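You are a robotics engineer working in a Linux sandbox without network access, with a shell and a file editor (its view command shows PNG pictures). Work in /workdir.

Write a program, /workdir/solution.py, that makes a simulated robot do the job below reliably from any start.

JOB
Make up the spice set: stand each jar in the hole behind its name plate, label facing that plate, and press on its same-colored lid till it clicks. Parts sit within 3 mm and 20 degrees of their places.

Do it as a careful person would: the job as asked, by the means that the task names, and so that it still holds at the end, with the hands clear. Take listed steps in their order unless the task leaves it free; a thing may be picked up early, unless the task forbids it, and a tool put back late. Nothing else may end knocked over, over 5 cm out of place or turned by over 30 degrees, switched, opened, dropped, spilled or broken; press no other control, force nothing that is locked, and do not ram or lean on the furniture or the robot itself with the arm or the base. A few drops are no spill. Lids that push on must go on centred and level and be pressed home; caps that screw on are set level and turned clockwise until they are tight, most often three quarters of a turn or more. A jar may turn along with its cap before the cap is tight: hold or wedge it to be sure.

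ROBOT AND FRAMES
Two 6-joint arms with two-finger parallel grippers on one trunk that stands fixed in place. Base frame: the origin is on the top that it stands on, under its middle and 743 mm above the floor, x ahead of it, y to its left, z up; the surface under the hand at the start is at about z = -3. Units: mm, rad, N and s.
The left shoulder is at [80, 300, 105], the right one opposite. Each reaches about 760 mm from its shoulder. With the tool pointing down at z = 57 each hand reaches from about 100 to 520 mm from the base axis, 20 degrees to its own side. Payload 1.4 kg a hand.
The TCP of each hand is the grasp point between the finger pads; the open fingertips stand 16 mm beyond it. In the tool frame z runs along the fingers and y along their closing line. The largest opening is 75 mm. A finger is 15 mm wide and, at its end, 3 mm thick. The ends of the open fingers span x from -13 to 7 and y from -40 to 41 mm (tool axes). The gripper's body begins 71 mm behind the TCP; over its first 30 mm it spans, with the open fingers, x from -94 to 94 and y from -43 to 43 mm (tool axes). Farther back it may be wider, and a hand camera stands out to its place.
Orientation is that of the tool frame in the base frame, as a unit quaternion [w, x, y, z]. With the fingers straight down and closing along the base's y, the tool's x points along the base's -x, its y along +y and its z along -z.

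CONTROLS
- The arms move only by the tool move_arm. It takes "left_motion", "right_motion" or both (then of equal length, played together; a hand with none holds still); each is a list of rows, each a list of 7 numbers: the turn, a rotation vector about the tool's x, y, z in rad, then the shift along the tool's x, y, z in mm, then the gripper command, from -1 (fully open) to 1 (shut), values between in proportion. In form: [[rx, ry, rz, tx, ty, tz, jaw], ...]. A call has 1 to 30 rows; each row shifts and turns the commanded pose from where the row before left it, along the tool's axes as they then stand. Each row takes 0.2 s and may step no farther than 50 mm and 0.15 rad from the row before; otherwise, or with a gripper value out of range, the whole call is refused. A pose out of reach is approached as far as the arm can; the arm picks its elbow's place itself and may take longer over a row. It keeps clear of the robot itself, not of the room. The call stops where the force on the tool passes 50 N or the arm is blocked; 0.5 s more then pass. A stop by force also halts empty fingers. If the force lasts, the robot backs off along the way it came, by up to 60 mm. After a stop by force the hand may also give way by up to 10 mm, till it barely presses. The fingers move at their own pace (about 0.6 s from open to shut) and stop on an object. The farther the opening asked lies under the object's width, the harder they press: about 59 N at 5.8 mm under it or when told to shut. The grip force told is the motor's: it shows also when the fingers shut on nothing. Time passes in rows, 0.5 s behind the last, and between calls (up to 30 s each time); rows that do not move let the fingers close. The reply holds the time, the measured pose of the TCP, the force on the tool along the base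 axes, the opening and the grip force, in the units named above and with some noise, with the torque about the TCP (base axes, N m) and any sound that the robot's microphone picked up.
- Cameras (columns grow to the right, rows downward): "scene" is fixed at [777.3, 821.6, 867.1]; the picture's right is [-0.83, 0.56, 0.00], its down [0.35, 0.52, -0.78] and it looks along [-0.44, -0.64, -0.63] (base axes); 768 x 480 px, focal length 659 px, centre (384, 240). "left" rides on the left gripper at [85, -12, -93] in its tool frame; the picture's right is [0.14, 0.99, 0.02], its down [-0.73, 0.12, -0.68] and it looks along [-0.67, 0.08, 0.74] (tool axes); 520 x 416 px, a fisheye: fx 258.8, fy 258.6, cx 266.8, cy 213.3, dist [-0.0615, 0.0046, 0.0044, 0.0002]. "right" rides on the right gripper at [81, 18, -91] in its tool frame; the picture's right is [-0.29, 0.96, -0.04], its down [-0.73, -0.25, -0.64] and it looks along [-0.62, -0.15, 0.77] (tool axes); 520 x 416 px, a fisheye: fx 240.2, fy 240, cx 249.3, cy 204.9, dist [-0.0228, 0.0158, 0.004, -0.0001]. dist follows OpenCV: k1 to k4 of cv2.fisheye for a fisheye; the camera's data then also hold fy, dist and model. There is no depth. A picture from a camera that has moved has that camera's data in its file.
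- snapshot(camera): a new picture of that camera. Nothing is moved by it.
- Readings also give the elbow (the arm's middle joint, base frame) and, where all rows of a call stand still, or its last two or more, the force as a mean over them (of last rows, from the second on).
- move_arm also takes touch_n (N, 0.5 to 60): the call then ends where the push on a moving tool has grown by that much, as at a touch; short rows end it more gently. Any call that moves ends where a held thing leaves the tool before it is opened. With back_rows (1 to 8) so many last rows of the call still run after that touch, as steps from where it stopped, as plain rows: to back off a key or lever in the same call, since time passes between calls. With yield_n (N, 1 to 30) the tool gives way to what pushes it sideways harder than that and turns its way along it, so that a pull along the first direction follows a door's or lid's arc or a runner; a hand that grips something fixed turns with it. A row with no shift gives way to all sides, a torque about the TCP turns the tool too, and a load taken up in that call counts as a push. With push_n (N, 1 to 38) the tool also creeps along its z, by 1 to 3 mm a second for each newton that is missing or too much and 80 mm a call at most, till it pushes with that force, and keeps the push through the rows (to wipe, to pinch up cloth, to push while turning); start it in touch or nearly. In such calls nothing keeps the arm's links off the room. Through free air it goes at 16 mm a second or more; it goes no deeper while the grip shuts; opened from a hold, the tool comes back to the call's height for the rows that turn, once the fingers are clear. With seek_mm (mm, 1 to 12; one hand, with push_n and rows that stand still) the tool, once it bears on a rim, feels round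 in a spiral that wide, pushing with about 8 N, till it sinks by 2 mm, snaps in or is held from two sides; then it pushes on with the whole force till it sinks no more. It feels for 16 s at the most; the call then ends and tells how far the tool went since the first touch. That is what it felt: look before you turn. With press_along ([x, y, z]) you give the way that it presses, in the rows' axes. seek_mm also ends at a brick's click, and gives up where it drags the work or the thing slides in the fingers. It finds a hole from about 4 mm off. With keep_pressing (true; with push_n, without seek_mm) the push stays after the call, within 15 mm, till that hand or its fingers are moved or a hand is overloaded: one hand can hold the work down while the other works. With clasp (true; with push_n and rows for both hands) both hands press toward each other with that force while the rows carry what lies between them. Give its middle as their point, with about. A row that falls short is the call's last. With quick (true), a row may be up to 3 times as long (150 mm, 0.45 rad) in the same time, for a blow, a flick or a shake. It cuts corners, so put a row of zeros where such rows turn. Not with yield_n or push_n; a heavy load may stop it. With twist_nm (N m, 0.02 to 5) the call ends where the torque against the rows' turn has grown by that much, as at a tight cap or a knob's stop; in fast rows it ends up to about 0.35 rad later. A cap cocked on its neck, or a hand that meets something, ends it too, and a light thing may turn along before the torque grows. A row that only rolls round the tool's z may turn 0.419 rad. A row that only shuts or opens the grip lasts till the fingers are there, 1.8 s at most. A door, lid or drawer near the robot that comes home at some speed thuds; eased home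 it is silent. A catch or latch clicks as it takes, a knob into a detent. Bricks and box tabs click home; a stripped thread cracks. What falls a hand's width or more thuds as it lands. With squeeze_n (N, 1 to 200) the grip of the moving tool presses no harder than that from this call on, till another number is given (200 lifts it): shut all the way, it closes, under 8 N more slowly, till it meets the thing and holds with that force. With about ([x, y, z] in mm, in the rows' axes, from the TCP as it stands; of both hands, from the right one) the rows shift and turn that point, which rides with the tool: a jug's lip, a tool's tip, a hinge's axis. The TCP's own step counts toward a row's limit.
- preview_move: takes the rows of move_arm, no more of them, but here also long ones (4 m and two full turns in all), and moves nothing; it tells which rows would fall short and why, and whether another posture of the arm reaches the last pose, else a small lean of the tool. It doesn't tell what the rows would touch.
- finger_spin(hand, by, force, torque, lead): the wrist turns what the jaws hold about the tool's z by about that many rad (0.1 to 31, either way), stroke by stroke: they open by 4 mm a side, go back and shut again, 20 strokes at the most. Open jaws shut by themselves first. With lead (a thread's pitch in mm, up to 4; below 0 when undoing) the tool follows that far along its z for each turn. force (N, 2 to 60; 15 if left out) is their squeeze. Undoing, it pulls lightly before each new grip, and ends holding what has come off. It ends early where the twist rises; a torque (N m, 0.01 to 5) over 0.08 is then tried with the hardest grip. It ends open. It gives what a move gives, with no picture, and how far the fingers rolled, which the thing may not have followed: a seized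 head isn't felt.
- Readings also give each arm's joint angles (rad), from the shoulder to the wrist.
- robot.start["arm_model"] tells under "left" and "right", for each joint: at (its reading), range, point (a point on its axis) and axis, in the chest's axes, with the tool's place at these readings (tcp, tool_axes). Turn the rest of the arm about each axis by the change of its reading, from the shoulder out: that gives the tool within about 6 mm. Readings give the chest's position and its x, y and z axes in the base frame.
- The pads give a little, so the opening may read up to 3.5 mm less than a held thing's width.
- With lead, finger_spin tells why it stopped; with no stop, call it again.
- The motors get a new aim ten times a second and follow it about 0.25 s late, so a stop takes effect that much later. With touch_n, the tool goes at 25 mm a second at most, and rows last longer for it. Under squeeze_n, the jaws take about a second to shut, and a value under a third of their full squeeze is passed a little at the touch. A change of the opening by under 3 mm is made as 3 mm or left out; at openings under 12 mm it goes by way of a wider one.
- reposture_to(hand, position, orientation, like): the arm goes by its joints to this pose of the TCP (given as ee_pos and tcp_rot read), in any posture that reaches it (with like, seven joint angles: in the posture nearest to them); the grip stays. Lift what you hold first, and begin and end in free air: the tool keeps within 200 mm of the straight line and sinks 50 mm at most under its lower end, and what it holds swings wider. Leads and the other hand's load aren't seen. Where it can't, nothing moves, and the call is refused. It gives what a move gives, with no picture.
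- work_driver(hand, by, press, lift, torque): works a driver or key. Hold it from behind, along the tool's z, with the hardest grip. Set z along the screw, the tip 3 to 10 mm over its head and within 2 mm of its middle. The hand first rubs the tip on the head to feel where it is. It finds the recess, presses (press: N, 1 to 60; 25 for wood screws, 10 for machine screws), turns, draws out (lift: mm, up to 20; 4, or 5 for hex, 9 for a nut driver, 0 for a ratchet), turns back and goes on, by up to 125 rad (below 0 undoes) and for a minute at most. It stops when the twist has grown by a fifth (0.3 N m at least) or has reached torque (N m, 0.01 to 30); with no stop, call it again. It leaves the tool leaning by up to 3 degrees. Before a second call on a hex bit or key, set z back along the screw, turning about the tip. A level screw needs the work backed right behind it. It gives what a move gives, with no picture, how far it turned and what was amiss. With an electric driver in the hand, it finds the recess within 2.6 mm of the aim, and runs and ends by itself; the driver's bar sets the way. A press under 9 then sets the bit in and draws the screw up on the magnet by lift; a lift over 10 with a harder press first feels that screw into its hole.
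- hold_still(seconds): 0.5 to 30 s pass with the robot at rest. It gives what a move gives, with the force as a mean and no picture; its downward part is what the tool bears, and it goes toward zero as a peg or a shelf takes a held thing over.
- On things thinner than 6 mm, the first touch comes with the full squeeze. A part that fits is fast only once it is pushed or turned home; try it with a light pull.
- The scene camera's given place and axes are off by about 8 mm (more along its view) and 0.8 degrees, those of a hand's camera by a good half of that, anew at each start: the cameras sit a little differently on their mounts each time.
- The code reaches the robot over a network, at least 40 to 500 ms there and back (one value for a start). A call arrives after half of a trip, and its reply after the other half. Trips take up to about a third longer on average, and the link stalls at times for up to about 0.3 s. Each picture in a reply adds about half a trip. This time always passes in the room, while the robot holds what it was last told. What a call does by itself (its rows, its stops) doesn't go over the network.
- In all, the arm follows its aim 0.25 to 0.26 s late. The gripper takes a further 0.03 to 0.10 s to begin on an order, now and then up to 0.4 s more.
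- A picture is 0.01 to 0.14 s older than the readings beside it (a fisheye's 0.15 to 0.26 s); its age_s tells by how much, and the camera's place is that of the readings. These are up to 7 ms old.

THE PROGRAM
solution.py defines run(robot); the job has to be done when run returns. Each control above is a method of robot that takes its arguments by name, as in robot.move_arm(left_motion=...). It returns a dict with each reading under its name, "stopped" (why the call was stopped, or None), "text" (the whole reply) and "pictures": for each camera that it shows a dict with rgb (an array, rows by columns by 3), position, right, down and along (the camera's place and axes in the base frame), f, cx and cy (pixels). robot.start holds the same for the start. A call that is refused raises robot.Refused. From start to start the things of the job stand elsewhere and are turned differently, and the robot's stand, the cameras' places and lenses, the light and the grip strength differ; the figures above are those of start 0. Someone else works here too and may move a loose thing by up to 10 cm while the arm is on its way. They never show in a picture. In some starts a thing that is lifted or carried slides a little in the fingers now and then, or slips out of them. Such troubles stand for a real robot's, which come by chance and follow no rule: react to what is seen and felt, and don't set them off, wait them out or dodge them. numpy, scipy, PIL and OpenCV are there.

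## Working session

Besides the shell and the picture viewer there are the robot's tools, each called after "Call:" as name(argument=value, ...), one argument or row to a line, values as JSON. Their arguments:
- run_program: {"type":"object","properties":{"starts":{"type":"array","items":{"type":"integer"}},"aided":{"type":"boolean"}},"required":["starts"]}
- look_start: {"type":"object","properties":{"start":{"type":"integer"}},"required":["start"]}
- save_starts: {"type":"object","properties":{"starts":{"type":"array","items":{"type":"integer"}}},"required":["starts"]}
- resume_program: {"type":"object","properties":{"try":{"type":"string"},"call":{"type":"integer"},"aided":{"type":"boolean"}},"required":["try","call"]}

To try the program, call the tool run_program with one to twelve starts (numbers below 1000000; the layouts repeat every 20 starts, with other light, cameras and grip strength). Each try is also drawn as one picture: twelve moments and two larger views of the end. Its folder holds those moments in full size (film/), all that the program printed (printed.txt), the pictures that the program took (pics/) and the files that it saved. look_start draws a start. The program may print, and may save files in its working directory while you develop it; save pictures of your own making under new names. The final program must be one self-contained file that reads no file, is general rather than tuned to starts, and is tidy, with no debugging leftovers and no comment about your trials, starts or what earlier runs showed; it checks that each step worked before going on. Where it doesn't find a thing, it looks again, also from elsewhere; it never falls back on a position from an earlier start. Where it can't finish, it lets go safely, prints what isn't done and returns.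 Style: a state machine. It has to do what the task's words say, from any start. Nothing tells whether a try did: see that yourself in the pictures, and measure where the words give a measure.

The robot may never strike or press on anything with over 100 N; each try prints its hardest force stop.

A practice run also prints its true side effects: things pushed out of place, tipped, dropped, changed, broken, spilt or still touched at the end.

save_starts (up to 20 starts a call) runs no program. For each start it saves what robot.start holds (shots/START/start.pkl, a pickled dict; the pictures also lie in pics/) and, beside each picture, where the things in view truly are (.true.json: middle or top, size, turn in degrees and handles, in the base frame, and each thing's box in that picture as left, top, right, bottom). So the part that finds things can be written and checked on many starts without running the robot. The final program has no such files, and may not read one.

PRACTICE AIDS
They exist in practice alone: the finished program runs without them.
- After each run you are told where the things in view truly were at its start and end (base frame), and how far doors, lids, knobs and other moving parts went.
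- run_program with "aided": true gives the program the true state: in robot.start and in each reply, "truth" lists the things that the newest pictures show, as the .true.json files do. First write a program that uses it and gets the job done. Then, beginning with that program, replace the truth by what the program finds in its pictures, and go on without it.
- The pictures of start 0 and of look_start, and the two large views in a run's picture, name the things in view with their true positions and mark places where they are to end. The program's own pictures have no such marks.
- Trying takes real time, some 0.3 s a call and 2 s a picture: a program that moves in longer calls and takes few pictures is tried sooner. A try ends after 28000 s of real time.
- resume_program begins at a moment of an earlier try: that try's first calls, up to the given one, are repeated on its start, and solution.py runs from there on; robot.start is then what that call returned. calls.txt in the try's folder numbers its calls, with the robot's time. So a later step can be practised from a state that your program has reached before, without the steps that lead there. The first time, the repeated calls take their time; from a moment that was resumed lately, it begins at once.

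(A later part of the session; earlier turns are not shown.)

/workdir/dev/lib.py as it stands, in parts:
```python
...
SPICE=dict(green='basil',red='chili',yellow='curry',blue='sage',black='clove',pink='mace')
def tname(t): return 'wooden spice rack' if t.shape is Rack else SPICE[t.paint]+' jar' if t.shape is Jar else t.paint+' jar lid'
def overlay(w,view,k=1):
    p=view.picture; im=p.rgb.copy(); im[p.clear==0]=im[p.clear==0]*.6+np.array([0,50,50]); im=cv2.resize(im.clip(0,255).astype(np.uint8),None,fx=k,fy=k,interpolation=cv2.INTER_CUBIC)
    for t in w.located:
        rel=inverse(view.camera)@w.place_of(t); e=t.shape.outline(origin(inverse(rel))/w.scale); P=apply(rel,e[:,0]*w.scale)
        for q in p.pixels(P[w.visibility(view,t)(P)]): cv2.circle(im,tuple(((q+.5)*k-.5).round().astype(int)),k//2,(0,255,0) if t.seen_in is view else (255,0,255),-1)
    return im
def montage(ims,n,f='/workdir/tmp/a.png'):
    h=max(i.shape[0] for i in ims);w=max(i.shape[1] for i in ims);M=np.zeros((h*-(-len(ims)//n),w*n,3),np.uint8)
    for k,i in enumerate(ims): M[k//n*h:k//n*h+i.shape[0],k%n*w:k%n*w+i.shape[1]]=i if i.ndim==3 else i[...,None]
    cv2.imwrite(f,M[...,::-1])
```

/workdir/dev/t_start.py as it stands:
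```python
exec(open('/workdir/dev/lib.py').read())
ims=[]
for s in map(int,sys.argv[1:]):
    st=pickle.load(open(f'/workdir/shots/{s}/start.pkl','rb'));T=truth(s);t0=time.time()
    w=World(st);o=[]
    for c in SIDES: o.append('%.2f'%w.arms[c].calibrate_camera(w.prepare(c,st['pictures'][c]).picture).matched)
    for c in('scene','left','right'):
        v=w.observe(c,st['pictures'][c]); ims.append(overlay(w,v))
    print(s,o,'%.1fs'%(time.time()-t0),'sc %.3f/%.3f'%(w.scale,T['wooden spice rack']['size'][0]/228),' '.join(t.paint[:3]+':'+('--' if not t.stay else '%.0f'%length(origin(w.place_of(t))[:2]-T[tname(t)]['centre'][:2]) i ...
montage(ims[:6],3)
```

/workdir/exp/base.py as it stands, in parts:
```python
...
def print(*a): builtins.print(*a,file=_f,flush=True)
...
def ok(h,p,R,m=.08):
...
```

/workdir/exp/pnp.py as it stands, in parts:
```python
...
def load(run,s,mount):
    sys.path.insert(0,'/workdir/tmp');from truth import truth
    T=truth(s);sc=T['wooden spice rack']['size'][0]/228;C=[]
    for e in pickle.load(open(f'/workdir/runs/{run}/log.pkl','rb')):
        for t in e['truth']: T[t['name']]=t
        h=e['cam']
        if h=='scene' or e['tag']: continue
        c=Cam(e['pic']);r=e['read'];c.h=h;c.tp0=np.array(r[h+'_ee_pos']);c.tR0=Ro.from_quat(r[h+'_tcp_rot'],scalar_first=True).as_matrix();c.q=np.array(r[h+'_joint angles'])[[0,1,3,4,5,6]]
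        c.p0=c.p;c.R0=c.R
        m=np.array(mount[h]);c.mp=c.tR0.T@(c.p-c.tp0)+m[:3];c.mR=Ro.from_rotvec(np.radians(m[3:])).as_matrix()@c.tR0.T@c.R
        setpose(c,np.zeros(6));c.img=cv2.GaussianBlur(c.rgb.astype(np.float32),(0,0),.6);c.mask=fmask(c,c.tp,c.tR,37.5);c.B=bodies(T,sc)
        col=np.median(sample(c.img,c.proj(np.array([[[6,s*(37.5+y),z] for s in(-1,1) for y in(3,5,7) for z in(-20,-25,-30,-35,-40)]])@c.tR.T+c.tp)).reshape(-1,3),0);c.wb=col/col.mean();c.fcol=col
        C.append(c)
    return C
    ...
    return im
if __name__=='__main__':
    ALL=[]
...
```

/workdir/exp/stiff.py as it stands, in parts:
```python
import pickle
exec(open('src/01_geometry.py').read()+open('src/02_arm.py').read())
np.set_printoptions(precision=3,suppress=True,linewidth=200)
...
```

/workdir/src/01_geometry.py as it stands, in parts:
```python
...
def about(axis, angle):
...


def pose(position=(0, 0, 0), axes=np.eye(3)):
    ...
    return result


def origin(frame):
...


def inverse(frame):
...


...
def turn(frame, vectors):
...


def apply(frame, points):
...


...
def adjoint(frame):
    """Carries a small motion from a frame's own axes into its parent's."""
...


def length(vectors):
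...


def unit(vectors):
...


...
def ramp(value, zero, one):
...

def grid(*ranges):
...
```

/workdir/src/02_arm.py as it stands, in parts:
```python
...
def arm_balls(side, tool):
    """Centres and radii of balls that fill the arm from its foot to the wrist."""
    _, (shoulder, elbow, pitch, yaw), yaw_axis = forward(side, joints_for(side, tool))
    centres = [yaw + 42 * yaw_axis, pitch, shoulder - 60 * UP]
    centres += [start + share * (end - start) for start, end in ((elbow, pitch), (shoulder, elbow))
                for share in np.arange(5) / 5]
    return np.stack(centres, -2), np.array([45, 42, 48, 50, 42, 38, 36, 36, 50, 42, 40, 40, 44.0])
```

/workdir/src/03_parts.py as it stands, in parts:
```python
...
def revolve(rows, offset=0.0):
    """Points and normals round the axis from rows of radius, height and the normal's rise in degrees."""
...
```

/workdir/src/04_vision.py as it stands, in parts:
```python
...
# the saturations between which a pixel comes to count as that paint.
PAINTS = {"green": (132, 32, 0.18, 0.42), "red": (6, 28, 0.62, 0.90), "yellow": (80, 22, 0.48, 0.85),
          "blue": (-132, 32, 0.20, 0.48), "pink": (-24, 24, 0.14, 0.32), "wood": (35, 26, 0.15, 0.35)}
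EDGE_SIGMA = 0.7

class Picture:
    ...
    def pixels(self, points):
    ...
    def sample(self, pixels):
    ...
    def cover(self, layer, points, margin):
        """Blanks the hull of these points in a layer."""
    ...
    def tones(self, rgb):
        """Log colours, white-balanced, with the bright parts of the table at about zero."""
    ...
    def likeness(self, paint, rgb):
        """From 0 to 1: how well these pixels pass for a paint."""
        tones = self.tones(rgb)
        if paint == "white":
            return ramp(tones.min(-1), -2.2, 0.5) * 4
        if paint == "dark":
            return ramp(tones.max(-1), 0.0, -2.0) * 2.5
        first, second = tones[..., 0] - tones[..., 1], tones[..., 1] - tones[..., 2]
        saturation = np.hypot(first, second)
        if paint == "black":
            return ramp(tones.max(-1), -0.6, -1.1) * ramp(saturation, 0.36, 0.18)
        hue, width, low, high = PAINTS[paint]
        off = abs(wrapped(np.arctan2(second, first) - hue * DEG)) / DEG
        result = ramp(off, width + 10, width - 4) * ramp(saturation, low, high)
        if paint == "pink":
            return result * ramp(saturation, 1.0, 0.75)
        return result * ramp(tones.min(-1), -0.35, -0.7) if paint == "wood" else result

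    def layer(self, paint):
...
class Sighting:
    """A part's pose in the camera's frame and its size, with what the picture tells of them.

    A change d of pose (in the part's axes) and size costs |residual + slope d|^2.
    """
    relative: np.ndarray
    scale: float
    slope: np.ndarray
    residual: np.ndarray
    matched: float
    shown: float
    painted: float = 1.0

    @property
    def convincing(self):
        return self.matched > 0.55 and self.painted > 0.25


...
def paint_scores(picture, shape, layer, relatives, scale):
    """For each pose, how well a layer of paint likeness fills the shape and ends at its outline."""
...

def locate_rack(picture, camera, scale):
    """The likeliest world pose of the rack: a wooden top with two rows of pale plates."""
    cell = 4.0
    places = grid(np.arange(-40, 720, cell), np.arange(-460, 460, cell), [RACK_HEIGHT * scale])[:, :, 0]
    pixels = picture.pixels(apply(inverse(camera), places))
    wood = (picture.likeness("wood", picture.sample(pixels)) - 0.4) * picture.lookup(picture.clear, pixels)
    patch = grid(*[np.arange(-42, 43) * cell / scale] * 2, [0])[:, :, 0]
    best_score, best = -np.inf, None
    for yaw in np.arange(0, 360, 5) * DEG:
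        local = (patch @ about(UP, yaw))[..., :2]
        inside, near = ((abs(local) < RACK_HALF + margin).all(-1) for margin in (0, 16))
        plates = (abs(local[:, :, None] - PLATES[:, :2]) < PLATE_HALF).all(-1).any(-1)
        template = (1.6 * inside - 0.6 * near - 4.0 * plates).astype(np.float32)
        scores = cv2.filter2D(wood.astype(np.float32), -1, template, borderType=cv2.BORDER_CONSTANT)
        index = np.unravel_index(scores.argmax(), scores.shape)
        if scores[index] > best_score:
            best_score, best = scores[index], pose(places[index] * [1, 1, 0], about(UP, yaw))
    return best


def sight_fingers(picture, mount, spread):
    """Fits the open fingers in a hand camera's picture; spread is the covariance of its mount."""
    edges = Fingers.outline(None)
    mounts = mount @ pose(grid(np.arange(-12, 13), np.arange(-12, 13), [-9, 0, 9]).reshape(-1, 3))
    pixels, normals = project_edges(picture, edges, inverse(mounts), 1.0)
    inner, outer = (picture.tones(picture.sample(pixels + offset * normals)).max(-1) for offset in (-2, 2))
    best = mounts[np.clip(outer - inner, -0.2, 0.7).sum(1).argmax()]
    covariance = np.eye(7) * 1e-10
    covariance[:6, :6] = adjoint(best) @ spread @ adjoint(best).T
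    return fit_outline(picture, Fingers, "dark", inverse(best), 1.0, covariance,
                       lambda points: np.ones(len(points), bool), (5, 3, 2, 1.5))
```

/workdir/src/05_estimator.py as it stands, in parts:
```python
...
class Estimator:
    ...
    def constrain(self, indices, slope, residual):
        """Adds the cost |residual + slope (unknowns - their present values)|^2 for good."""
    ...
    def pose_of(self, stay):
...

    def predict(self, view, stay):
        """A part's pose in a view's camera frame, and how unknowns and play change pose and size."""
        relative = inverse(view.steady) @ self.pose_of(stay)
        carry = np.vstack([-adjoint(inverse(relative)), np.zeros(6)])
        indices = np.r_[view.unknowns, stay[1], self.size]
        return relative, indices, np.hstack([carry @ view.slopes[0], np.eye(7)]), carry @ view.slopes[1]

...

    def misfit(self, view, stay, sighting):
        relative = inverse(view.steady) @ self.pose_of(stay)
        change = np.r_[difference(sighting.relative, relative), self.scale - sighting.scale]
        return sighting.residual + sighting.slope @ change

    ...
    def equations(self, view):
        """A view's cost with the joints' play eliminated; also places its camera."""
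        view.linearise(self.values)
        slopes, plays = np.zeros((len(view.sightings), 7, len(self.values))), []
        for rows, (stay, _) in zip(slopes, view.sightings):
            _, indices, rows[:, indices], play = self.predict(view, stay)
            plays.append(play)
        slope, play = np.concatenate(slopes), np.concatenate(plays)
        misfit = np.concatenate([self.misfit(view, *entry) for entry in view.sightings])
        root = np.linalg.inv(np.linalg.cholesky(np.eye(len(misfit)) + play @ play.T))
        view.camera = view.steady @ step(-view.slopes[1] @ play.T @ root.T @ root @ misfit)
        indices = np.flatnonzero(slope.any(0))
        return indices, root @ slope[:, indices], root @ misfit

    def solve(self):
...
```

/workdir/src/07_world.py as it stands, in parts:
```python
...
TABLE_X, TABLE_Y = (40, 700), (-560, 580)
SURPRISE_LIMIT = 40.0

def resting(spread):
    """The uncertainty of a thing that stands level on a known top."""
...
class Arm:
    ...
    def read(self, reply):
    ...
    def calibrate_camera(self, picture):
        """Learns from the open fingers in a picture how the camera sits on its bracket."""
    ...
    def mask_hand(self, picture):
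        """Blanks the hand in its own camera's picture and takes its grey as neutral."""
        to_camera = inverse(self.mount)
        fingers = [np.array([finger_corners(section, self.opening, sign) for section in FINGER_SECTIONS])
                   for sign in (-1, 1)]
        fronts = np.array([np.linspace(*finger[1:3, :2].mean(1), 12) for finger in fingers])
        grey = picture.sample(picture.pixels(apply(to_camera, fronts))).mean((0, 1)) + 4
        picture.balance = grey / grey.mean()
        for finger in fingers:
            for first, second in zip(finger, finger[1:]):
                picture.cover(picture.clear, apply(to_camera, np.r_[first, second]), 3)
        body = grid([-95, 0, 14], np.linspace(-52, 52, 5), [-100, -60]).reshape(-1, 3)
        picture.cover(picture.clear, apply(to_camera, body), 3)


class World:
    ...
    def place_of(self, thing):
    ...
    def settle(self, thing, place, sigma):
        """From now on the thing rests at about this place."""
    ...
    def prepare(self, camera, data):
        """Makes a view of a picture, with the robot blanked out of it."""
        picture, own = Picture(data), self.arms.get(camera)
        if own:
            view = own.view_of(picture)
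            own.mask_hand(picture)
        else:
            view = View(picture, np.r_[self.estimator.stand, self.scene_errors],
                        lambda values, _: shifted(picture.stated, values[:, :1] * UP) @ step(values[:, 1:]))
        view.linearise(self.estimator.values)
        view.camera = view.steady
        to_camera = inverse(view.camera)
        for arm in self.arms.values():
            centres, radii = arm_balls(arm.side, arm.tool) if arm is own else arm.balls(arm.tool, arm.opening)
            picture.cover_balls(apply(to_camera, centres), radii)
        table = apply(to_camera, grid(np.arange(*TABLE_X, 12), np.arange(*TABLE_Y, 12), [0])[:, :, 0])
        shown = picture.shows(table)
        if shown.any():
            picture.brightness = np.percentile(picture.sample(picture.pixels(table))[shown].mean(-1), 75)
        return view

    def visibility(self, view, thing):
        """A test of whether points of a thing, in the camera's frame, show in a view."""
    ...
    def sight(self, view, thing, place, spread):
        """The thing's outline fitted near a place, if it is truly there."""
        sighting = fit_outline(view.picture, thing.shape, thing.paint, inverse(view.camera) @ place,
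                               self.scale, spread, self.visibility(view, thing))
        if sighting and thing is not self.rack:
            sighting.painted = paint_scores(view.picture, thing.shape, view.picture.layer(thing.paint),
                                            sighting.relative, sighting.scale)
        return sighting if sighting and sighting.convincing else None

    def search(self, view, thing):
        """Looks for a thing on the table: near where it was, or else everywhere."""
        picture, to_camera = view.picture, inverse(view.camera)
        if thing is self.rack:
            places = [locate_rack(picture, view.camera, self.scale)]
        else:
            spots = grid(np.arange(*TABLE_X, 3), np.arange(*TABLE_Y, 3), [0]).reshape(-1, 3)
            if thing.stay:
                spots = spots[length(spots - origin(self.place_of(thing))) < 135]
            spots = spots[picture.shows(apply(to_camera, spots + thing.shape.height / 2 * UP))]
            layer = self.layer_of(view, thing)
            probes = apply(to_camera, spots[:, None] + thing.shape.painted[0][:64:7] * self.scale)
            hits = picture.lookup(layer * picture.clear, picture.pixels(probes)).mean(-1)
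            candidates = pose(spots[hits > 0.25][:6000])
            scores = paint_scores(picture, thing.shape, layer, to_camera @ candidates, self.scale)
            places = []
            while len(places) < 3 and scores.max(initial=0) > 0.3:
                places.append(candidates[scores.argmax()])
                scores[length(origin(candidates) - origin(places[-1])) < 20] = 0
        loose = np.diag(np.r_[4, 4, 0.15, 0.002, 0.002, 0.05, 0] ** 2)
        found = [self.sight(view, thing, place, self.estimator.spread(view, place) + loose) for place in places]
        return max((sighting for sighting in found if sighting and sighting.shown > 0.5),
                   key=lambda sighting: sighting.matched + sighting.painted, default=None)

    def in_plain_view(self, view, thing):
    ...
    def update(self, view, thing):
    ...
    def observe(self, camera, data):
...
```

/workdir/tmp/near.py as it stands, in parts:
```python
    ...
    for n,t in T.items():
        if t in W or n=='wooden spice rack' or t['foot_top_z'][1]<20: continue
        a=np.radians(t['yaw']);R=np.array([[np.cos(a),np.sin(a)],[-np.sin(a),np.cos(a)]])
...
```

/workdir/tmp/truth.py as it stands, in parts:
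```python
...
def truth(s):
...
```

```bash
cd /workdir && python3 - <<'EOF'
def sub(f,a,b):
    s=open(f).read(); assert s.count(a)==1,(f,a,s.count(a)); open(f,'w').write(s.replace(a,b))
sub('src/05_estimator.py','''        for rows, (stay, _) in zip(slopes, view.sightings):
            _, indices, rows[:, indices], play = self.predict(view, stay)
            plays.append(play)
''','''        for rows, (stay, sighting) in zip(slopes, view.sightings):
            indices, slope, play = self.sensitivity(view, self.pose_of(stay), stay)
            rows[:, indices] = sighting.slope @ slope
            plays.append(sighting.slope @ play)
''')
s=open('src/05_estimator.py').read()
a=s.index('    def predict(');b=s.index('    def misfit(')
s=s[:a]+'''    def sensitivity(self, view, place, stay):
        """Which unknowns change the pose and size of a part in a view, how, and how play does."""
        carry = np.vstack([-adjoint(inverse(place) @ view.steady), np.zeros(6)])
        indices = np.r_[view.unknowns, stay[1] if stay else [], self.size].astype(int)
        slope = np.hstack([carry @ view.slopes[0], np.eye(7)[:, 0 if stay else 6:]])
        return indices, slope, carry @ view.slopes[1]

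    def spread(self, view, place, stay=None):
        """The covariance of pose and size with which a part at this place appears in a view."""
        indices, slope, play = self.sensitivity(view, place, stay)
        return slope @ self.covariance[np.ix_(indices, indices)] @ slope.T + play @ play.T

'''+s[b:]
open('src/05_estimator.py','w').write(s)
sub('src/02_arm.py','''    centres = [yaw + 42 * yaw_axis, pitch, shoulder - 60 * UP]
    centres += [start + share * (end - start) for start, end in ((elbow, pitch), (shoulder, elbow))
                for share in np.arange(5) / 5]
    return np.stack(centres, -2), np.array([45, 42, 48, 50, 42, 38, 36, 36, 50, 42, 40, 40, 44.0])''','''    crank = elbow + 55 * unit(elbow - (shoulder + pitch) / 2)
    centres = [yaw + 42 * yaw_axis, pitch, elbow, shoulder - 60 * UP]
    centres += [start + share * (end - start) for start, end in ((crank, pitch), (shoulder, elbow))
                for share in np.arange(5) / 5]
    return np.stack(centres, -2), np.array([45, 42, 50, 48, 44, 42, 38, 36, 36, 50, 42, 40, 40, 44.0])''')
sub('src/07_world.py','''        body = grid([-95, 0, 14], np.linspace(-52, 52, 5), [-100, -60]).reshape(-1, 3)
        picture.cover(picture.clear, apply(to_camera, body), 3)
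''','''        for y in range(-60, 60, 20):
            body = grid([-95, 0], [y, y + 20], [-110, -64]).reshape(-1, 3)
            picture.cover(picture.clear, apply(to_camera, body), 3)
''')
EOF
cat > dev/sub.py <<'EOF'
def sub(f,a,b):
    f='/workdir/src/'+f if not f.startswith('/') else f
    import glob; f=glob.glob(f+'*')[0]
    s=open(f).read(); assert s.count(a)==1,(f,a,s.count(a)); open(f,'w').write(s.replace(a,b))
def cut(f,a,b,new):
    import glob; f=glob.glob('/workdir/src/'+f+'*')[0]
    s=open(f).read(); assert s.count(a)==1,(f,a,s.count(a)); i=s.index(a); j=s.index(b,i+len(a)) if b else len(s); open(f,'w').write(s[:i]+new+s[j:])
EOF
python3 dev/t_start.py $(seq 0 19) > tmp/o1 & python3 dev/t_start.py $(seq 20 39) > tmp/o2; wait; cat tmp/o1 tmp/o2 | sed "s/[a-z]*://g; s/'//g"
```

```text
0 [1.00, 0.97] 1.7s sc 0.929/0.925 1 1 -- 1 -- 4 1 2 2 2 3 4 4
1 [0.96, 0.96] 1.8s sc 1.001/1.004 2 2 -- 2 0 1 2 3 1 1 4 1 2
2 [0.95, 0.91] 1.8s sc 1.077/1.079 0 1 -- 1 -- 2 -- 3 2 1 3 1 2
3 [0.94, 0.74] 2.0s sc 1.039/1.048 2 1 4 2 0 1 1 5 5 4 -- 3 2
4 [1.00, 0.80] 1.8s sc 0.969/0.978 2 1 -- 2 -- 5 -- 4 3 2 5 3 2
5 [0.96, 0.95] 2.0s sc 0.937/0.939 1 1 -- 1 -- 2 1 1 1 1 -- 1 1
6 [0.97, 0.93] 2.3s sc 1.007/1.013 -- 2 -- 1 2 2 3 2 3 2 2 3 2
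7 [1.00, 0.95] 2.4s sc 0.928/0.930 -- 0 -- 1 1 0 1 2 2 2 2 2 761
8 [0.99, 0.95] 2.2s sc 0.930/0.925 -- 2 1 0 -- 1 2 4 4 2 6 6 5
9 [1.00, 0.93] 2.1s sc 0.990/0.996 1 3 -- 3 -- 2 4 0 2 3 2 3 2
10 [1.00, 0.96] 1.9s sc 1.075/1.070 1 1 3 3 -- 3 -- 1 2 1 -- 1 2
11 [0.95, 0.96] 1.6s sc 1.051/1.057 1 2 -- 2 1 1 1 4 1 2 5 2 3
12 [1.00, 0.95] 2.2s sc 1.044/1.031 -- 1 2 1 2 1 1 -- 3 7 4 7 1
13 [0.99, 0.99] 2.3s sc 0.979/0.987 -- 1 -- 2 -- 1 -- 0 2 1 1 7 1
14 [1.00, 0.96] 2.1s sc 1.038/1.035 33 3 -- 0 -- 0 1 4 4 1 -- 2 --
15 [0.99, 0.97] 2.1s sc 1.068/1.075 -- 3 -- 3 2 -- 2 1 1 0 1 5 2
16 [0.89, 0.95] 1.9s sc 1.026/1.031 1 1 2 1 -- -- 1 1 2 3 1 4 1
17 [1.00, 0.96] 1.8s sc 0.963/0.969 1 1 1 1 -- -- 1 2 2 0 3 0 1
18 [1.00, 0.94] 1.8s sc 0.998/0.996 2 0 3 1 1 2 1 3 -- 2 2 2 1
19 [0.97, 0.94] 1.7s sc 0.949/0.947 1 1 4 1 2 2 2 3 1 5 1 1 4
20 [1.00, 1.00] 2.1s sc 0.922/0.925 72 1 -- 2 4 4 2 1 1 1 1 2 2
21 [0.96, 0.97] 1.7s sc 1.002/1.004 1 1 -- 2 1 1 2 3 1 2 5 1 2
22 [0.95, 0.91] 1.9s sc 1.081/1.079 6 4 5 6 4 5 5 1 2 1 1 1 4
23 [0.94, 0.85] 2.3s sc 1.052/1.048 3 4 8 2 3 150 3 2 2 2 3 1 2
24 [0.97, 0.93] 1.7s sc 0.981/0.978 0 1 1 1 -- 2 -- 1 1 1 2 1 0
25 [0.94, 0.96] 1.9s sc 0.933/0.939 4 4 -- -- -- -- -- 3 4 4 3 3 3
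26 [1.00, 0.96] 2.0s sc 1.006/1.013 1 1 -- 2 1 1 1 3 2 1 2 1 2
27 [1.00, 0.94] 2.2s sc 0.928/0.930 1 1 -- 1 -- 1 1 1 2 2 2 3 602
28 [1.00, 0.99] 1.7s sc 0.927/0.925 2 1 -- 1 3 1 1 3 3 2 4 3 3
29 [0.97, 0.93] 2.2s sc 0.997/0.996 2 1 2 1 -- 2 1 2 1 2 1 3 1
30 [1.00, 0.97] 1.7s sc 1.070/1.070 1 1 -- 3 3 2 2 2 1 1 4 2 2
31 [0.91, 0.91] 1.7s sc 1.055/1.057 1 1 -- 1 1 1 1 2 1 2 3 2 2
32 [0.95, 1.00] 2.3s sc 1.038/1.031 -- 1 -- 1 -- 1 1 2 2 4 3 4 702
33 [1.00, 0.99] 2.2s sc 0.986/0.987 -- 2 2 2 -- 2 -- 2 2 3 3 2 3
34 [0.99, 0.95] 2.1s sc 1.026/1.035 -- 1 2 1 -- 0 1 -- 4 3 5 3 2
35 [0.96, 0.97] 2.1s sc 1.070/1.075 -- 1 -- 1 1 1 0 2 4 4 6 6 3
36 [0.95, 0.91] 1.8s sc 1.029/1.031 1 1 2 1 1 3 1 2 1 4 3 3 2
37 [1.00, 0.96] 2.1s sc 0.948/0.969 25 6 -- -- -- 7 -- 8 7 6 7 6 --
38 [1.00, 0.96] 1.8s sc 0.993/0.996 2 1 -- 1 1 2 1 3 1 2 0 0 1
39 [0.99, 0.93] 1.9s sc 0.949/0.947 0 1 -- 0 1 0 1 2 1 3 1 1 2
```

```bash
cd /workdir && cat > dev/t_col.py <<'EOF'
exec(open('/workdir/dev/lib.py').read())
out=[]
for s in range(int(sys.argv[1]),40,2):
    st=pickle.load(open(f'/workdir/shots/{s}/start.pkl','rb'));T=truth(s)
    w=World(st)
    for c in SIDES: w.arms[c].calibrate_camera(w.prepare(c,st['pictures'][c]).picture)
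    V={c:w.observe(c,st['pictures'][c]) for c in('scene','left','right')}
    for t in (w.rack,*w.jars,*w.lids):
        if tname(t) not in T: continue
        tt=T[tname(t)];p=pose([*tt['centre'][:2],0],about(UP,tt['yaw']*DEG))
        if t.stay and length(origin(w.place_of(t))-origin(p))<9 and t is not w.rack:
            w.estimator.constrain(t.stay[1][:3],t.stay[0][:3,:3]*2,2*(origin(w.place_of(t))-origin(p)))
        else: w.settle(t,p,resting(1))
    w.estimator.solve();w.estimator.solve()
    for c,v in V.items():
        p=v.picture
        for t in w.located:
            rel=inverse(v.camera)@w.place_of(t)
            if t is w.rack: sets={'wood':(grid([-38,38],np.arange(-50,80,8),[32]).reshape(-1,3),UP),'plate':((PLATES[:,None]+[[x,y,0] for x in(-29.5,29.5) for y in (-6,6)]).reshape(-1,3),UP),'table':(grid(np.arange(-200,201,40),[-150,150],[0]).reshape(-1,3),UP)}
            else: sets={str(t):t.shape.painted}
            if t.shape is Jar: sets['band']=revolve([(22,30.5,0),(22,46,0)])
            for n,(P,N) in sets.items():
                Q=apply(rel,P*w.scale); ok=w.visibility(v,t)(Q)&(-dot(unit(Q),turn(rel,N))>.45)
                if ok.sum()>2: out.append((s,c,n,p.sample(p.pixels(Q[ok])[None])[0],p.balance,p.brightness))
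pickle.dump(out,open(f'/workdir/tmp/col{sys.argv[1]}.pkl','wb'))
EOF
python3 dev/t_col.py 0 & python3 dev/t_col.py 1; wait
cat > tmp/pl.py <<'EOF'
import pickle,numpy as np,cv2
D=pickle.load(open('tmp/col0.pkl','rb'))+pickle.load(open('tmp/col1.pkl','rb'))
C={'green':(0,160,0),'red':(255,0,0),'yellow':(200,180,0),'blue':(0,0,255),'pink':(255,0,255),'black':(0,0,0),'wood':(130,70,0),'plate':(0,200,200),'band':(0,120,200),'table':(150,150,150)}
ims=[]
for cams in(['scene'],['left','right']):
    im=np.full((900,800,3),255,np.uint8);f=lambda a,b:(int(270+a*270),int(600-b*270))
    for k in np.arange(-1,2.1,.5): cv2.line(im,f(k,-2),f(k,3),(220,220,220) if k else (100,100,100));cv2.line(im,f(-2,k),f(3,k),(220,220,220) if k else (100,100,100))
    for s,c,n,rgb,bal,br in D:
        if c in cams:
            t=np.log(rgb/bal/br+.05);a,b=np.median(t[:,0]-t[:,1]),np.median(t[:,1]-t[:,2])
            cv2.circle(im,f(a,b),3,C[n.split()[0]],1 if 'lid' in n else -1)
    ims.append(im)
cv2.imwrite('tmp/a.png',np.hstack(ims)[...,::-1])
for cams in(['scene'],['left','right']):
  for n in sorted({d[2] for d in D}):
    t=np.array([np.median(np.log(d[3]/d[4]/d[5]+.05).max(-1)) for d in D if d[2]==n and d[1] in cams]); print(n,np.percentile(t,[0,10,50,90,100]).round(2),end='; ')
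  print()
EOF
python3 tmp/pl.py
```

```text
band [-0.9  -0.3  -0.02  0.21  0.39]; black jar [-1.49 -1.09 -0.88 -0.72 -0.55]; black lid [-1.28 -1.19 -1.01 -0.85 -0.6 ]; blue jar [-0.85 -0.38 -0.22 -0.07  0.11]; blue lid [-0.28 -0.19 -0.09  0.09  0.22]; green jar [-1.05 -0.61 -0.43 -0.3  -0.16]; green lid [-0.54 -0.41 -0.26 -0.11 -0.03]; pink jar [-0.29 -0.08  0.09  0.23  0.34]; pink lid [-0.89 -0.06  0.16  0.33  0.42]; plate [0.14 0.25 0.36 0.53 0.69]; red jar [-0.84 -0.35 -0.15 -0.04  0.04]; red lid [-1.15 -0.27 -0.1   0.07  0.21]; table [-0.07 -0.01  0.06  0.14  0.18]; wood [-0.43 -0.37 -0.22 -0.09  0.04]; yellow jar [-0.68 -0.18  0.02  0.2   0.24]; yellow lid [-0.07 -0.02  0.14  0.31  0.38]; 
band [-0.31 -0.1   0.03  0.2   0.47]; black jar [-1.49 -1.38 -0.97 -0.64 -0.39]; black lid [-1.36 -1.35 -1.18 -0.88 -0.87]; blue jar [-0.55 -0.47  0.09  0.21  0.32]; blue lid [-0.19 -0.07  0.06  0.26  0.4 ]; green jar [-0.74 -0.63 -0.41 -0.14  0.09]; green lid [-0.24 -0.23 -0.2  -0.07 -0.05]; pink jar [0.08 0.14 0.31 0.4  0.4 ]; pink lid [-0.09  0.03  0.26  0.45  0.5 ]; plate [-0.25  0.17  0.35  0.54  0.6 ]; red jar [-0.07 -0.04  0.08  0.27  0.32]; red lid [-0.3  -0.19  0.01  0.12  0.27]; table [-0.15 -0.03  0.08  0.16  0.2 ]; wood [-0.56 -0.41 -0.24 -0.03 -0.  ]; yellow jar [-0.26 -0.02  0.17  0.41  0.55]; yellow lid [-0.05 -0.    0.2   0.4   0.53]; 
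```

View /workdir/tmp/a.png

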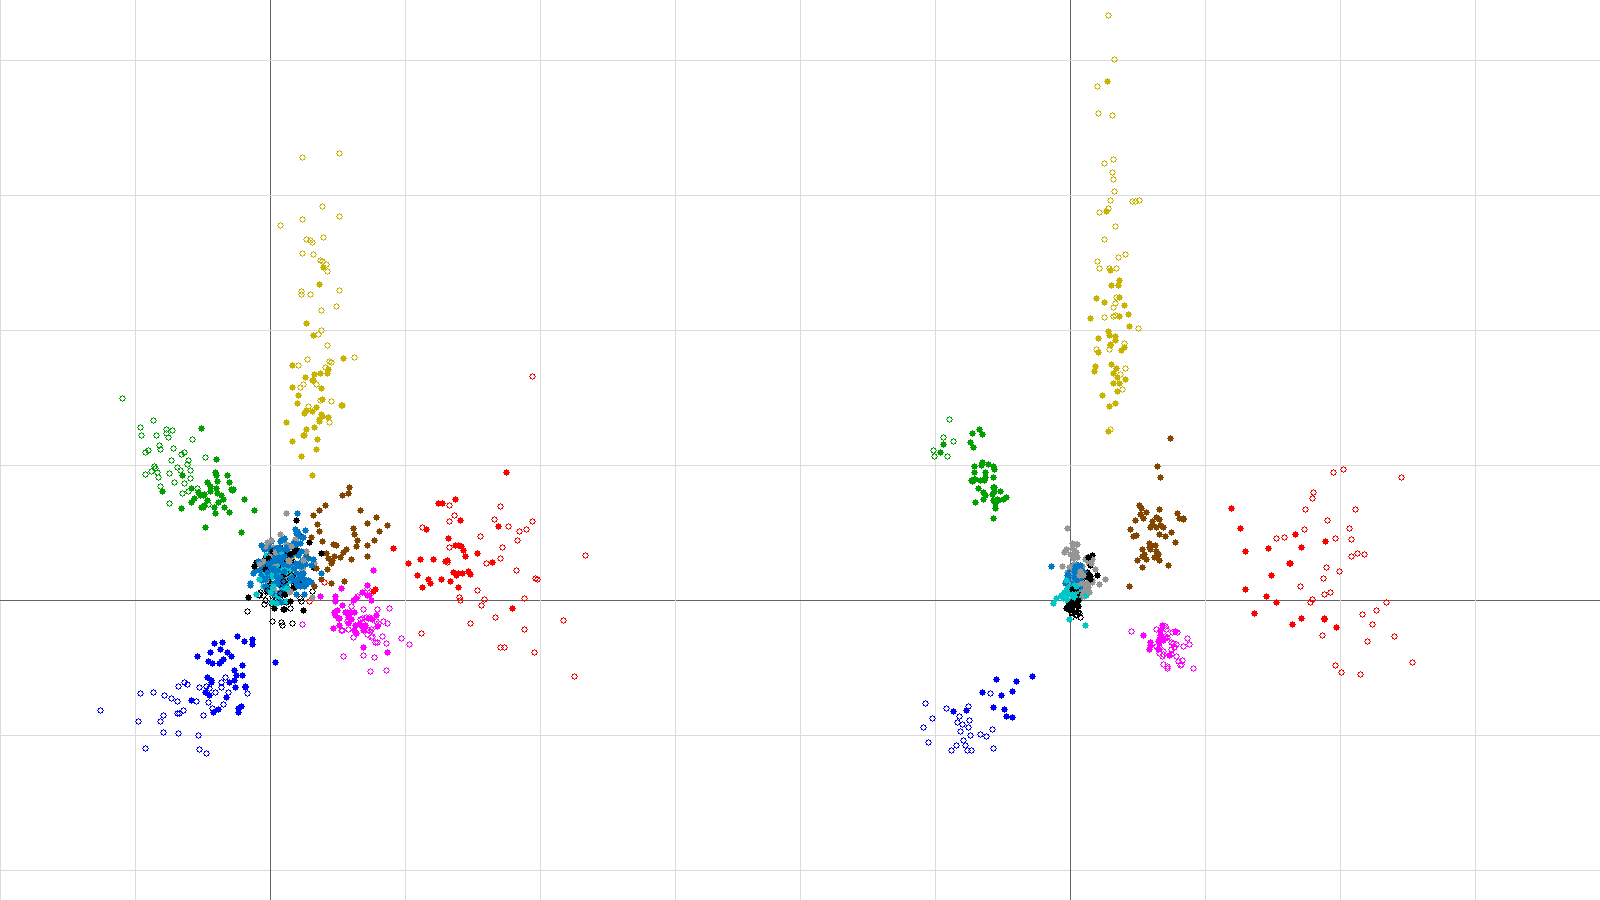

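```bash
cd /workdir && python3 - <<'EOF'
exec(open('dev/sub.py').read())
cut('04','PAINTS = {','EDGE_SIGMA','''PAINTS = {"green": (126, 25, 0.20, 0.38), "red": (5, 24, 0.45, 0.62), "yellow": (80, 18, 0.40, 0.62),
          "blue": (-128, 30, 0.15, 0.32), "pink": (-25, 24, 0.13, 0.26), "wood": (37, 26, 0.14, 0.30)}
''')
sub('04','ramp(tones.max(-1), -0.6, -1.1) * ramp(saturation, 0.36, 0.18)','ramp(tones.max(-1), -0.25, -0.95) * ramp(saturation, 0.34, 0.2)')
sub('04','ramp(saturation, 1.0, 0.75)','ramp(saturation, 0.8, 0.6)')
sub('04','ramp(tones.min(-1), -0.35, -0.7)','ramp(tones.min(-1), -0.2, -0.5)')
sub('04','''    painted: float = 1.0

    @property
    def convincing(self):
        return self.matched > 0.55 and self.painted > 0.25
''','''    painted: float = 1.0
''')
cut('04','def locate_rack','    cell = 4.0','''def rack_candidates(picture, camera, scale):
    """The likeliest world poses of the rack: a wooden top with two rows of pale plates."""
''')
cut('04','    best_score, best = -np.inf, None','def sight_fingers','''    peaks = []
    for yaw in np.arange(0, 360, 5) * DEG:
        local = (patch @ about(UP, yaw))[..., :2]
        inside, near = ((abs(local) < RACK_HALF + margin).all(-1) for margin in (0, 16))
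        plates = (abs(local[:, :, None] - PLATES[:, :2]) < PLATE_HALF).all(-1).any(-1)
        template = (1.6 * inside - 0.6 * near - 4.0 * plates).astype(np.float32)
        scores = cv2.filter2D(wood.astype(np.float32), -1, template, borderType=cv2.BORDER_CONSTANT)
        index = np.unravel_index(scores.argmax(), scores.shape)
        peaks.append((scores[index], pose(places[index] * [1, 1, 0], about(UP, yaw))))
    return [place for _, place in sorted(peaks, key=lambda peak: -peak[0])[:5]]


''')
sub('07','[locate_rack(picture, view.camera, self.scale)]','rack_candidates(picture, view.camera, self.scale)')
sub('07','''            picture.brightness = np.percentile(picture.sample(picture.pixels(table))[shown].mean(-1), 75)
''','''            colours = picture.sample(picture.pixels(table))[shown] + 1
            picture.brightness = np.percentile(colours.mean(-1), 75)
            if not own:
                picture.balance = np.median(colours / colours.mean(-1, keepdims=True), 0) / TABLE_TINT
''')
sub('07','SURPRISE_LIMIT = 40.0','TABLE_TINT = np.array([1.05, 1.015, 0.935], np.float32)\nSURPRISE_LIMIT = 40.0')
cut('07','        if sighting and thing is not self.rack:','    def search','''        if not sighting or thing is self.rack:
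            return sighting if sighting and sighting.matched > 0.75 else None
        sighting.painted = paint_scores(view.picture, thing.shape, view.picture.layer(thing.paint),
                                        sighting.relative, sighting.scale)
        return sighting if sighting.matched > 0.55 and sighting.painted > 0.25 else None

''')
EOF
cat > dev/t_log.py <<'EOF'
exec(open('/workdir/dev/lib.py').read())
def replay(run,limit=99,verbose=True):
    s=int(run.split('start')[1]);st=pickle.load(open(f'/workdir/shots/{s}/start.pkl','rb'));T=truth(s)
    L=pickle.load(open(f'/workdir/runs/{run}/log.pkl','rb'))[:limit];w=World(st);ims=[];t0=time.time();bad=[];stats=[]
    for c in SIDES: w.arms[c].calibrate_camera(w.prepare(c,st['pictures'][c]).picture)
    w.observe('scene',st['pictures']['scene'])
    for k,e in enumerate(L):
        T.update({t['name']:t for t in e['truth']})
        for a in w.arms.values(): a.read(e['read'])
        old={t:t.stay for t in w.located}
        v=w.observe(e['cam'],e['pic']);ims.append(overlay(w,v))
        for t in w.located:
            err=length(origin(w.place_of(t))[:2]-T[tname(t)]['centre'][:2])
            g=[g for st_,g in v.sightings if st_ is t.stay]
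            if g: stats.append((t.shape.noun,g[0].matched,g[0].painted))
            if g and (err>6 or old.get(t,t.stay) is not t.stay): bad.append(f'{k}:{t} new={old.get(t) is not t.stay} e{err:.0f} m{g[0].matched:.2f} p{g[0].painted:.2f} s{g[0].shown:.2f}')
            if not g and w.in_plain_view(v,t): bad.append(f'{k}:{t} miss e{err:.0f}')
    if verbose:
        print(run,'%.1fs/view'%((time.time()-t0)/len(L)),'sc %.3f/%.3f'%(w.scale,T['wooden spice rack']['size'][0]/228),'stand %.1f/%.0f'%(w.estimator.values[0],-T['wooden spice rack']['foot_top_z'][0]),' '.join(('--' if not t.stay else '%.0f'%length(origin(w.place_of(t))[:2]-T[tname(t)]['centre'][:2])) for t in (w.rack,*w.jars,*w.lids)))
        print('   ',[(n,np.percentile([s[1:] for s in stats if s[0]==n],[10,50],axis=0).T.round(2).tolist()) for n in('jar','lid','rack')]);print('   ','; '.join(bad))
    return w,T,ims
if __name__=='__main__':
    for run in sys.argv[1:]:
        w,T,ims=replay(run)
        pickle.dump(dict(ims=ims,T=T,plates=[(p.total,p.weight) for p in w.rack.prints],jars=[(j.prints[0].total,j.prints[0].weight,w.place_of(j) if j.stay else None) for j in w.jars]),open(f'/workdir/tmp/{run}.pkl','wb'))
EOF
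python3 dev/t_log.py 006_start{2,8,11} 003_start0 > tmp/o1 & python3 dev/t_log.py 006_start{13,17,18} 003_start3 > tmp/o2; wait; cat tmp/o1 tmp/o2
```

```text
006_start2 0.4s/view sc 1.074/1.079 stand 3.6/3 1 1 1 0 1 1 0 1 0 1 1 1 1
    [('jar', [[0.71, 0.82], [0.5, 0.89]]), ('lid', [[0.61, 0.94], [0.56, 0.85]]), ('rack', [[0.84, 0.89], [1.0, 1.0]])]
    1:red jar miss e2; 2:blue lid new=True e7 m0.96 p0.82 s0.74; 2:pink lid new=False e6 m0.71 p0.82 s0.79
006_start8 0.4s/view sc 0.923/0.925 stand 4.7/5 1 1 0 1 1 1 1 1 1 0 1 0 1
    [('jar', [[0.75, 0.84], [0.46, 0.84]]), ('lid', [[0.67, 0.96], [0.68, 0.93]]), ('rack', [[0.86, 0.97], [1.0, 1.0]])]
    2:black jar miss e1; 8:black jar miss e1
006_start11 0.4s/view sc 1.057/1.057 stand 4.6/4 0 0 1 1 1 0 0 1 0 1 0 0 1
    [('jar', [[0.71, 0.85], [0.41, 0.84]]), ('lid', [[0.69, 0.93], [0.65, 0.92]]), ('rack', [[0.94, 0.98], [1.0, 1.0]])]
    8:red jar miss e1
003_start0 0.4s/view sc 0.927/0.925 stand 2.3/3 1 1 1 1 2 1 2 1 2 1 1 2 1
    [('jar', [[0.72, 0.84], [0.49, 0.75]]), ('lid', [[0.63, 0.89], [0.6, 0.84]]), ('rack', [[0.89, 0.97], [1.0, 1.0]])]
    0:white rack new=False e25 m0.89 p1.00 s0.78; 0:green jar new=False e22 m0.87 p0.71 s1.00; 0:yellow jar new=False e21 m0.76 p0.51 s1.00; 0:pink jar new=False e24 m0.82 p0.57 s0.66; 0:green lid new=False e31 m1.00 p0.87 s1.00; 0:red lid new=False e32 m0.88 p0.66 s0.63; 0:yellow lid new=False e28 m0.97 p0.90 s1.00; 0:blue lid new=False e32 m0.98 p0.92 s1.00; 0:pink lid new=False e29 m0.78 p0.92 s1.00; 0:black lid new=False e31 m0.93 p0.73 s1.00; 1:white rack new=False e7 m1.00 p1.00 s0.28; 1:green jar new=False e7 m0.93 p0.87 s1.00; 3:green lid new=False e9 m0.81 p0.48 s1.00; 3:yellow lid new=False e7 m0.92 p0.56 s0.31; 3:blue lid new=False e9 m0.97 p0.99 s1.00; 3:pink lid new=False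 e8 m0.86 p0.96 s1.00; 3:black lid new=False e8 m0.97 p0.73 s1.00; 4:red jar miss e2; 4:black jar miss e3; 4:green lid new=False e6 m0.68 p0.54 s1.00; 4:blue lid new=False e6 m1.00 p0.92 s1.00; 5:green lid new=False e6 m1.00 p0.67 s0.70; 5:red lid new=False e7 m0.90 p0.49 s1.00; 5:blue lid new=False e6 m0.97 p0.98 s1.00; 5:black lid new=False e6 m1.00 p0.73 s1.00; 17:black jar miss e2; 34:pink lid miss e2; 56:black jar miss e2
006_start13 0.5s/view sc 0.987/0.987 stand 9.8/9 1 1 1 1 1 1 1 1 1 1 1 0 1
    [('jar', [[0.68, 0.84], [0.46, 0.82]]), ('lid', [[0.74, 1.0], [0.62, 0.92]]), ('rack', [[0.87, 0.97], [1.0, 1.0]])]
    1:pink jar new=True e2 m0.75 p0.92 s1.00; 2:black jar miss e2; 2:red lid new=False e6 m1.00 p0.83 s1.00; 3:blue lid new=False e6 m0.67 p0.54 s0.60; 5:blue lid new=False e6 m0.85 p0.50 s0.50
006_start17 0.4s/view sc 0.967/0.969 stand 9.4/9 0 0 -- 0 1 1 0 1 1 0 2 1 1
    [('jar', [[0.65, 0.81], [0.34, 0.7]]), ('lid', [[0.62, 0.88], [0.49, 0.83]]), ('rack', [[0.94, 1.0], [1.0, 1.0]])]
    4:black jar miss e2; 4:red lid new=False e7 m0.61 p0.62 s1.00; 4:pink lid new=False e6 m0.85 p0.96 s1.00; 5:blue lid new=False e6 m0.83 p0.68 s0.60; 7:pink jar miss e2
006_start18 0.5s/view sc 0.995/0.996 stand 0.3/-0 0 0 1 0 1 0 0 0 1 1 1 1 1
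    [('jar', [[0.73, 0.86], [0.43, 0.84]]), ('lid', [[0.67, 0.91], [0.43, 0.82]]), ('rack', [[0.85, 0.98], [1.0, 1.0]])]
    2:red lid new=True e8 m0.75 p0.55 s1.00; 2:blue lid new=False e6 m0.95 p0.84 s1.00; 3:red lid new=False e9 m0.61 p0.55 s1.00; 3:pink lid new=False e9 m0.76 p0.87 s1.00; 4:black jar miss e2; 4:red lid new=False e8 m0.94 p0.63 s1.00
003_start3 0.4s/view sc 1.048/1.048 stand 6.7/7 1 1 0 1 1 1 1 0 1 1 0 1 0
    [('jar', [[0.73, 0.86], [0.35, 0.78]]), ('lid', [[0.68, 0.88], [0.59, 0.89]]), ('rack', [[0.94, 0.99], [1.0, 1.0]])]
    0:white rack new=False e18 m0.91 p1.00 s1.00; 0:green jar new=False e15 m0.74 p0.90 s1.00; 0:yellow jar new=False e17 m0.73 p0.37 s0.69; 0:blue jar new=True e18 m0.64 p0.37 s0.73; 0:pink jar new=False e18 m0.78 p0.64 s0.65; 0:black jar new=False e17 m0.69 p0.38 s0.95; 0:green lid new=False e20 m1.00 p1.00 s1.00; 0:red lid new=False e19 m1.00 p1.00 s1.00; 0:yellow lid new=False e19 m1.00 p1.00 s1.00; 0:pink lid new=False e22 m0.97 p0.98 s1.00; 0:black lid new=False e21 m0.97 p0.89 s1.00; 1:black jar miss e2; 4:pink lid new=False e6 m0.74 p0.86 s1.00; 17:black jar miss e1; 25:black lid new=True e8 m0.74 p0.63 s0.62; 27:black lid new=True e1 m1.00 p0.85 s1.00
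```

```bash
cd /workdir && cat > tmp/d.py <<'EOF'
exec(open('/workdir/dev/lib.py').read())
d=pickle.load(open('tmp/006_start17.pkl','rb'));print(d['T']['chili jar'])
montage([d['ims'][k] for k in (0,1,2,4,6,7)],3)
ims=[]
for s in (2,8,11,13,17,18):
    d=pickle.load(open(f'tmp/006_start{s}.pkl','rb'))
    def im(t,w): 
        g=((1-t/np.maximum(w,1e-12)*1.3)*255).clip(0,255); sh=w**(1/6); o=np.stack([g,g*np.clip(sh/.7,.3,1),g*np.clip(sh,.3,1)],-1); return np.pad(o,((1,1),(1,1),(0,0))).astype(np.uint8)
    rows=[np.hstack([im(*d['plates'][k]),im(*d['jars'][j][:2])[1:34]]) for j,k in enumerate((0,1,2,3,5,4))]
    ims.append(cv2.resize(np.pad(np.vstack(rows),((0,6),(0,6),(0,0))),None,fx=2,fy=2))
montage(ims,2,'tmp/b.png')
EOF
python3 tmp/d.py
```

```text
{'name': 'chili jar', 'centre': [294.0, 266.0, 21.0], 'size': [43.0, 43.0, 60.0], 'yaw': -143.0, 'tilt': 0, 'foot_top_z': [-9.0, 51.0]}
```

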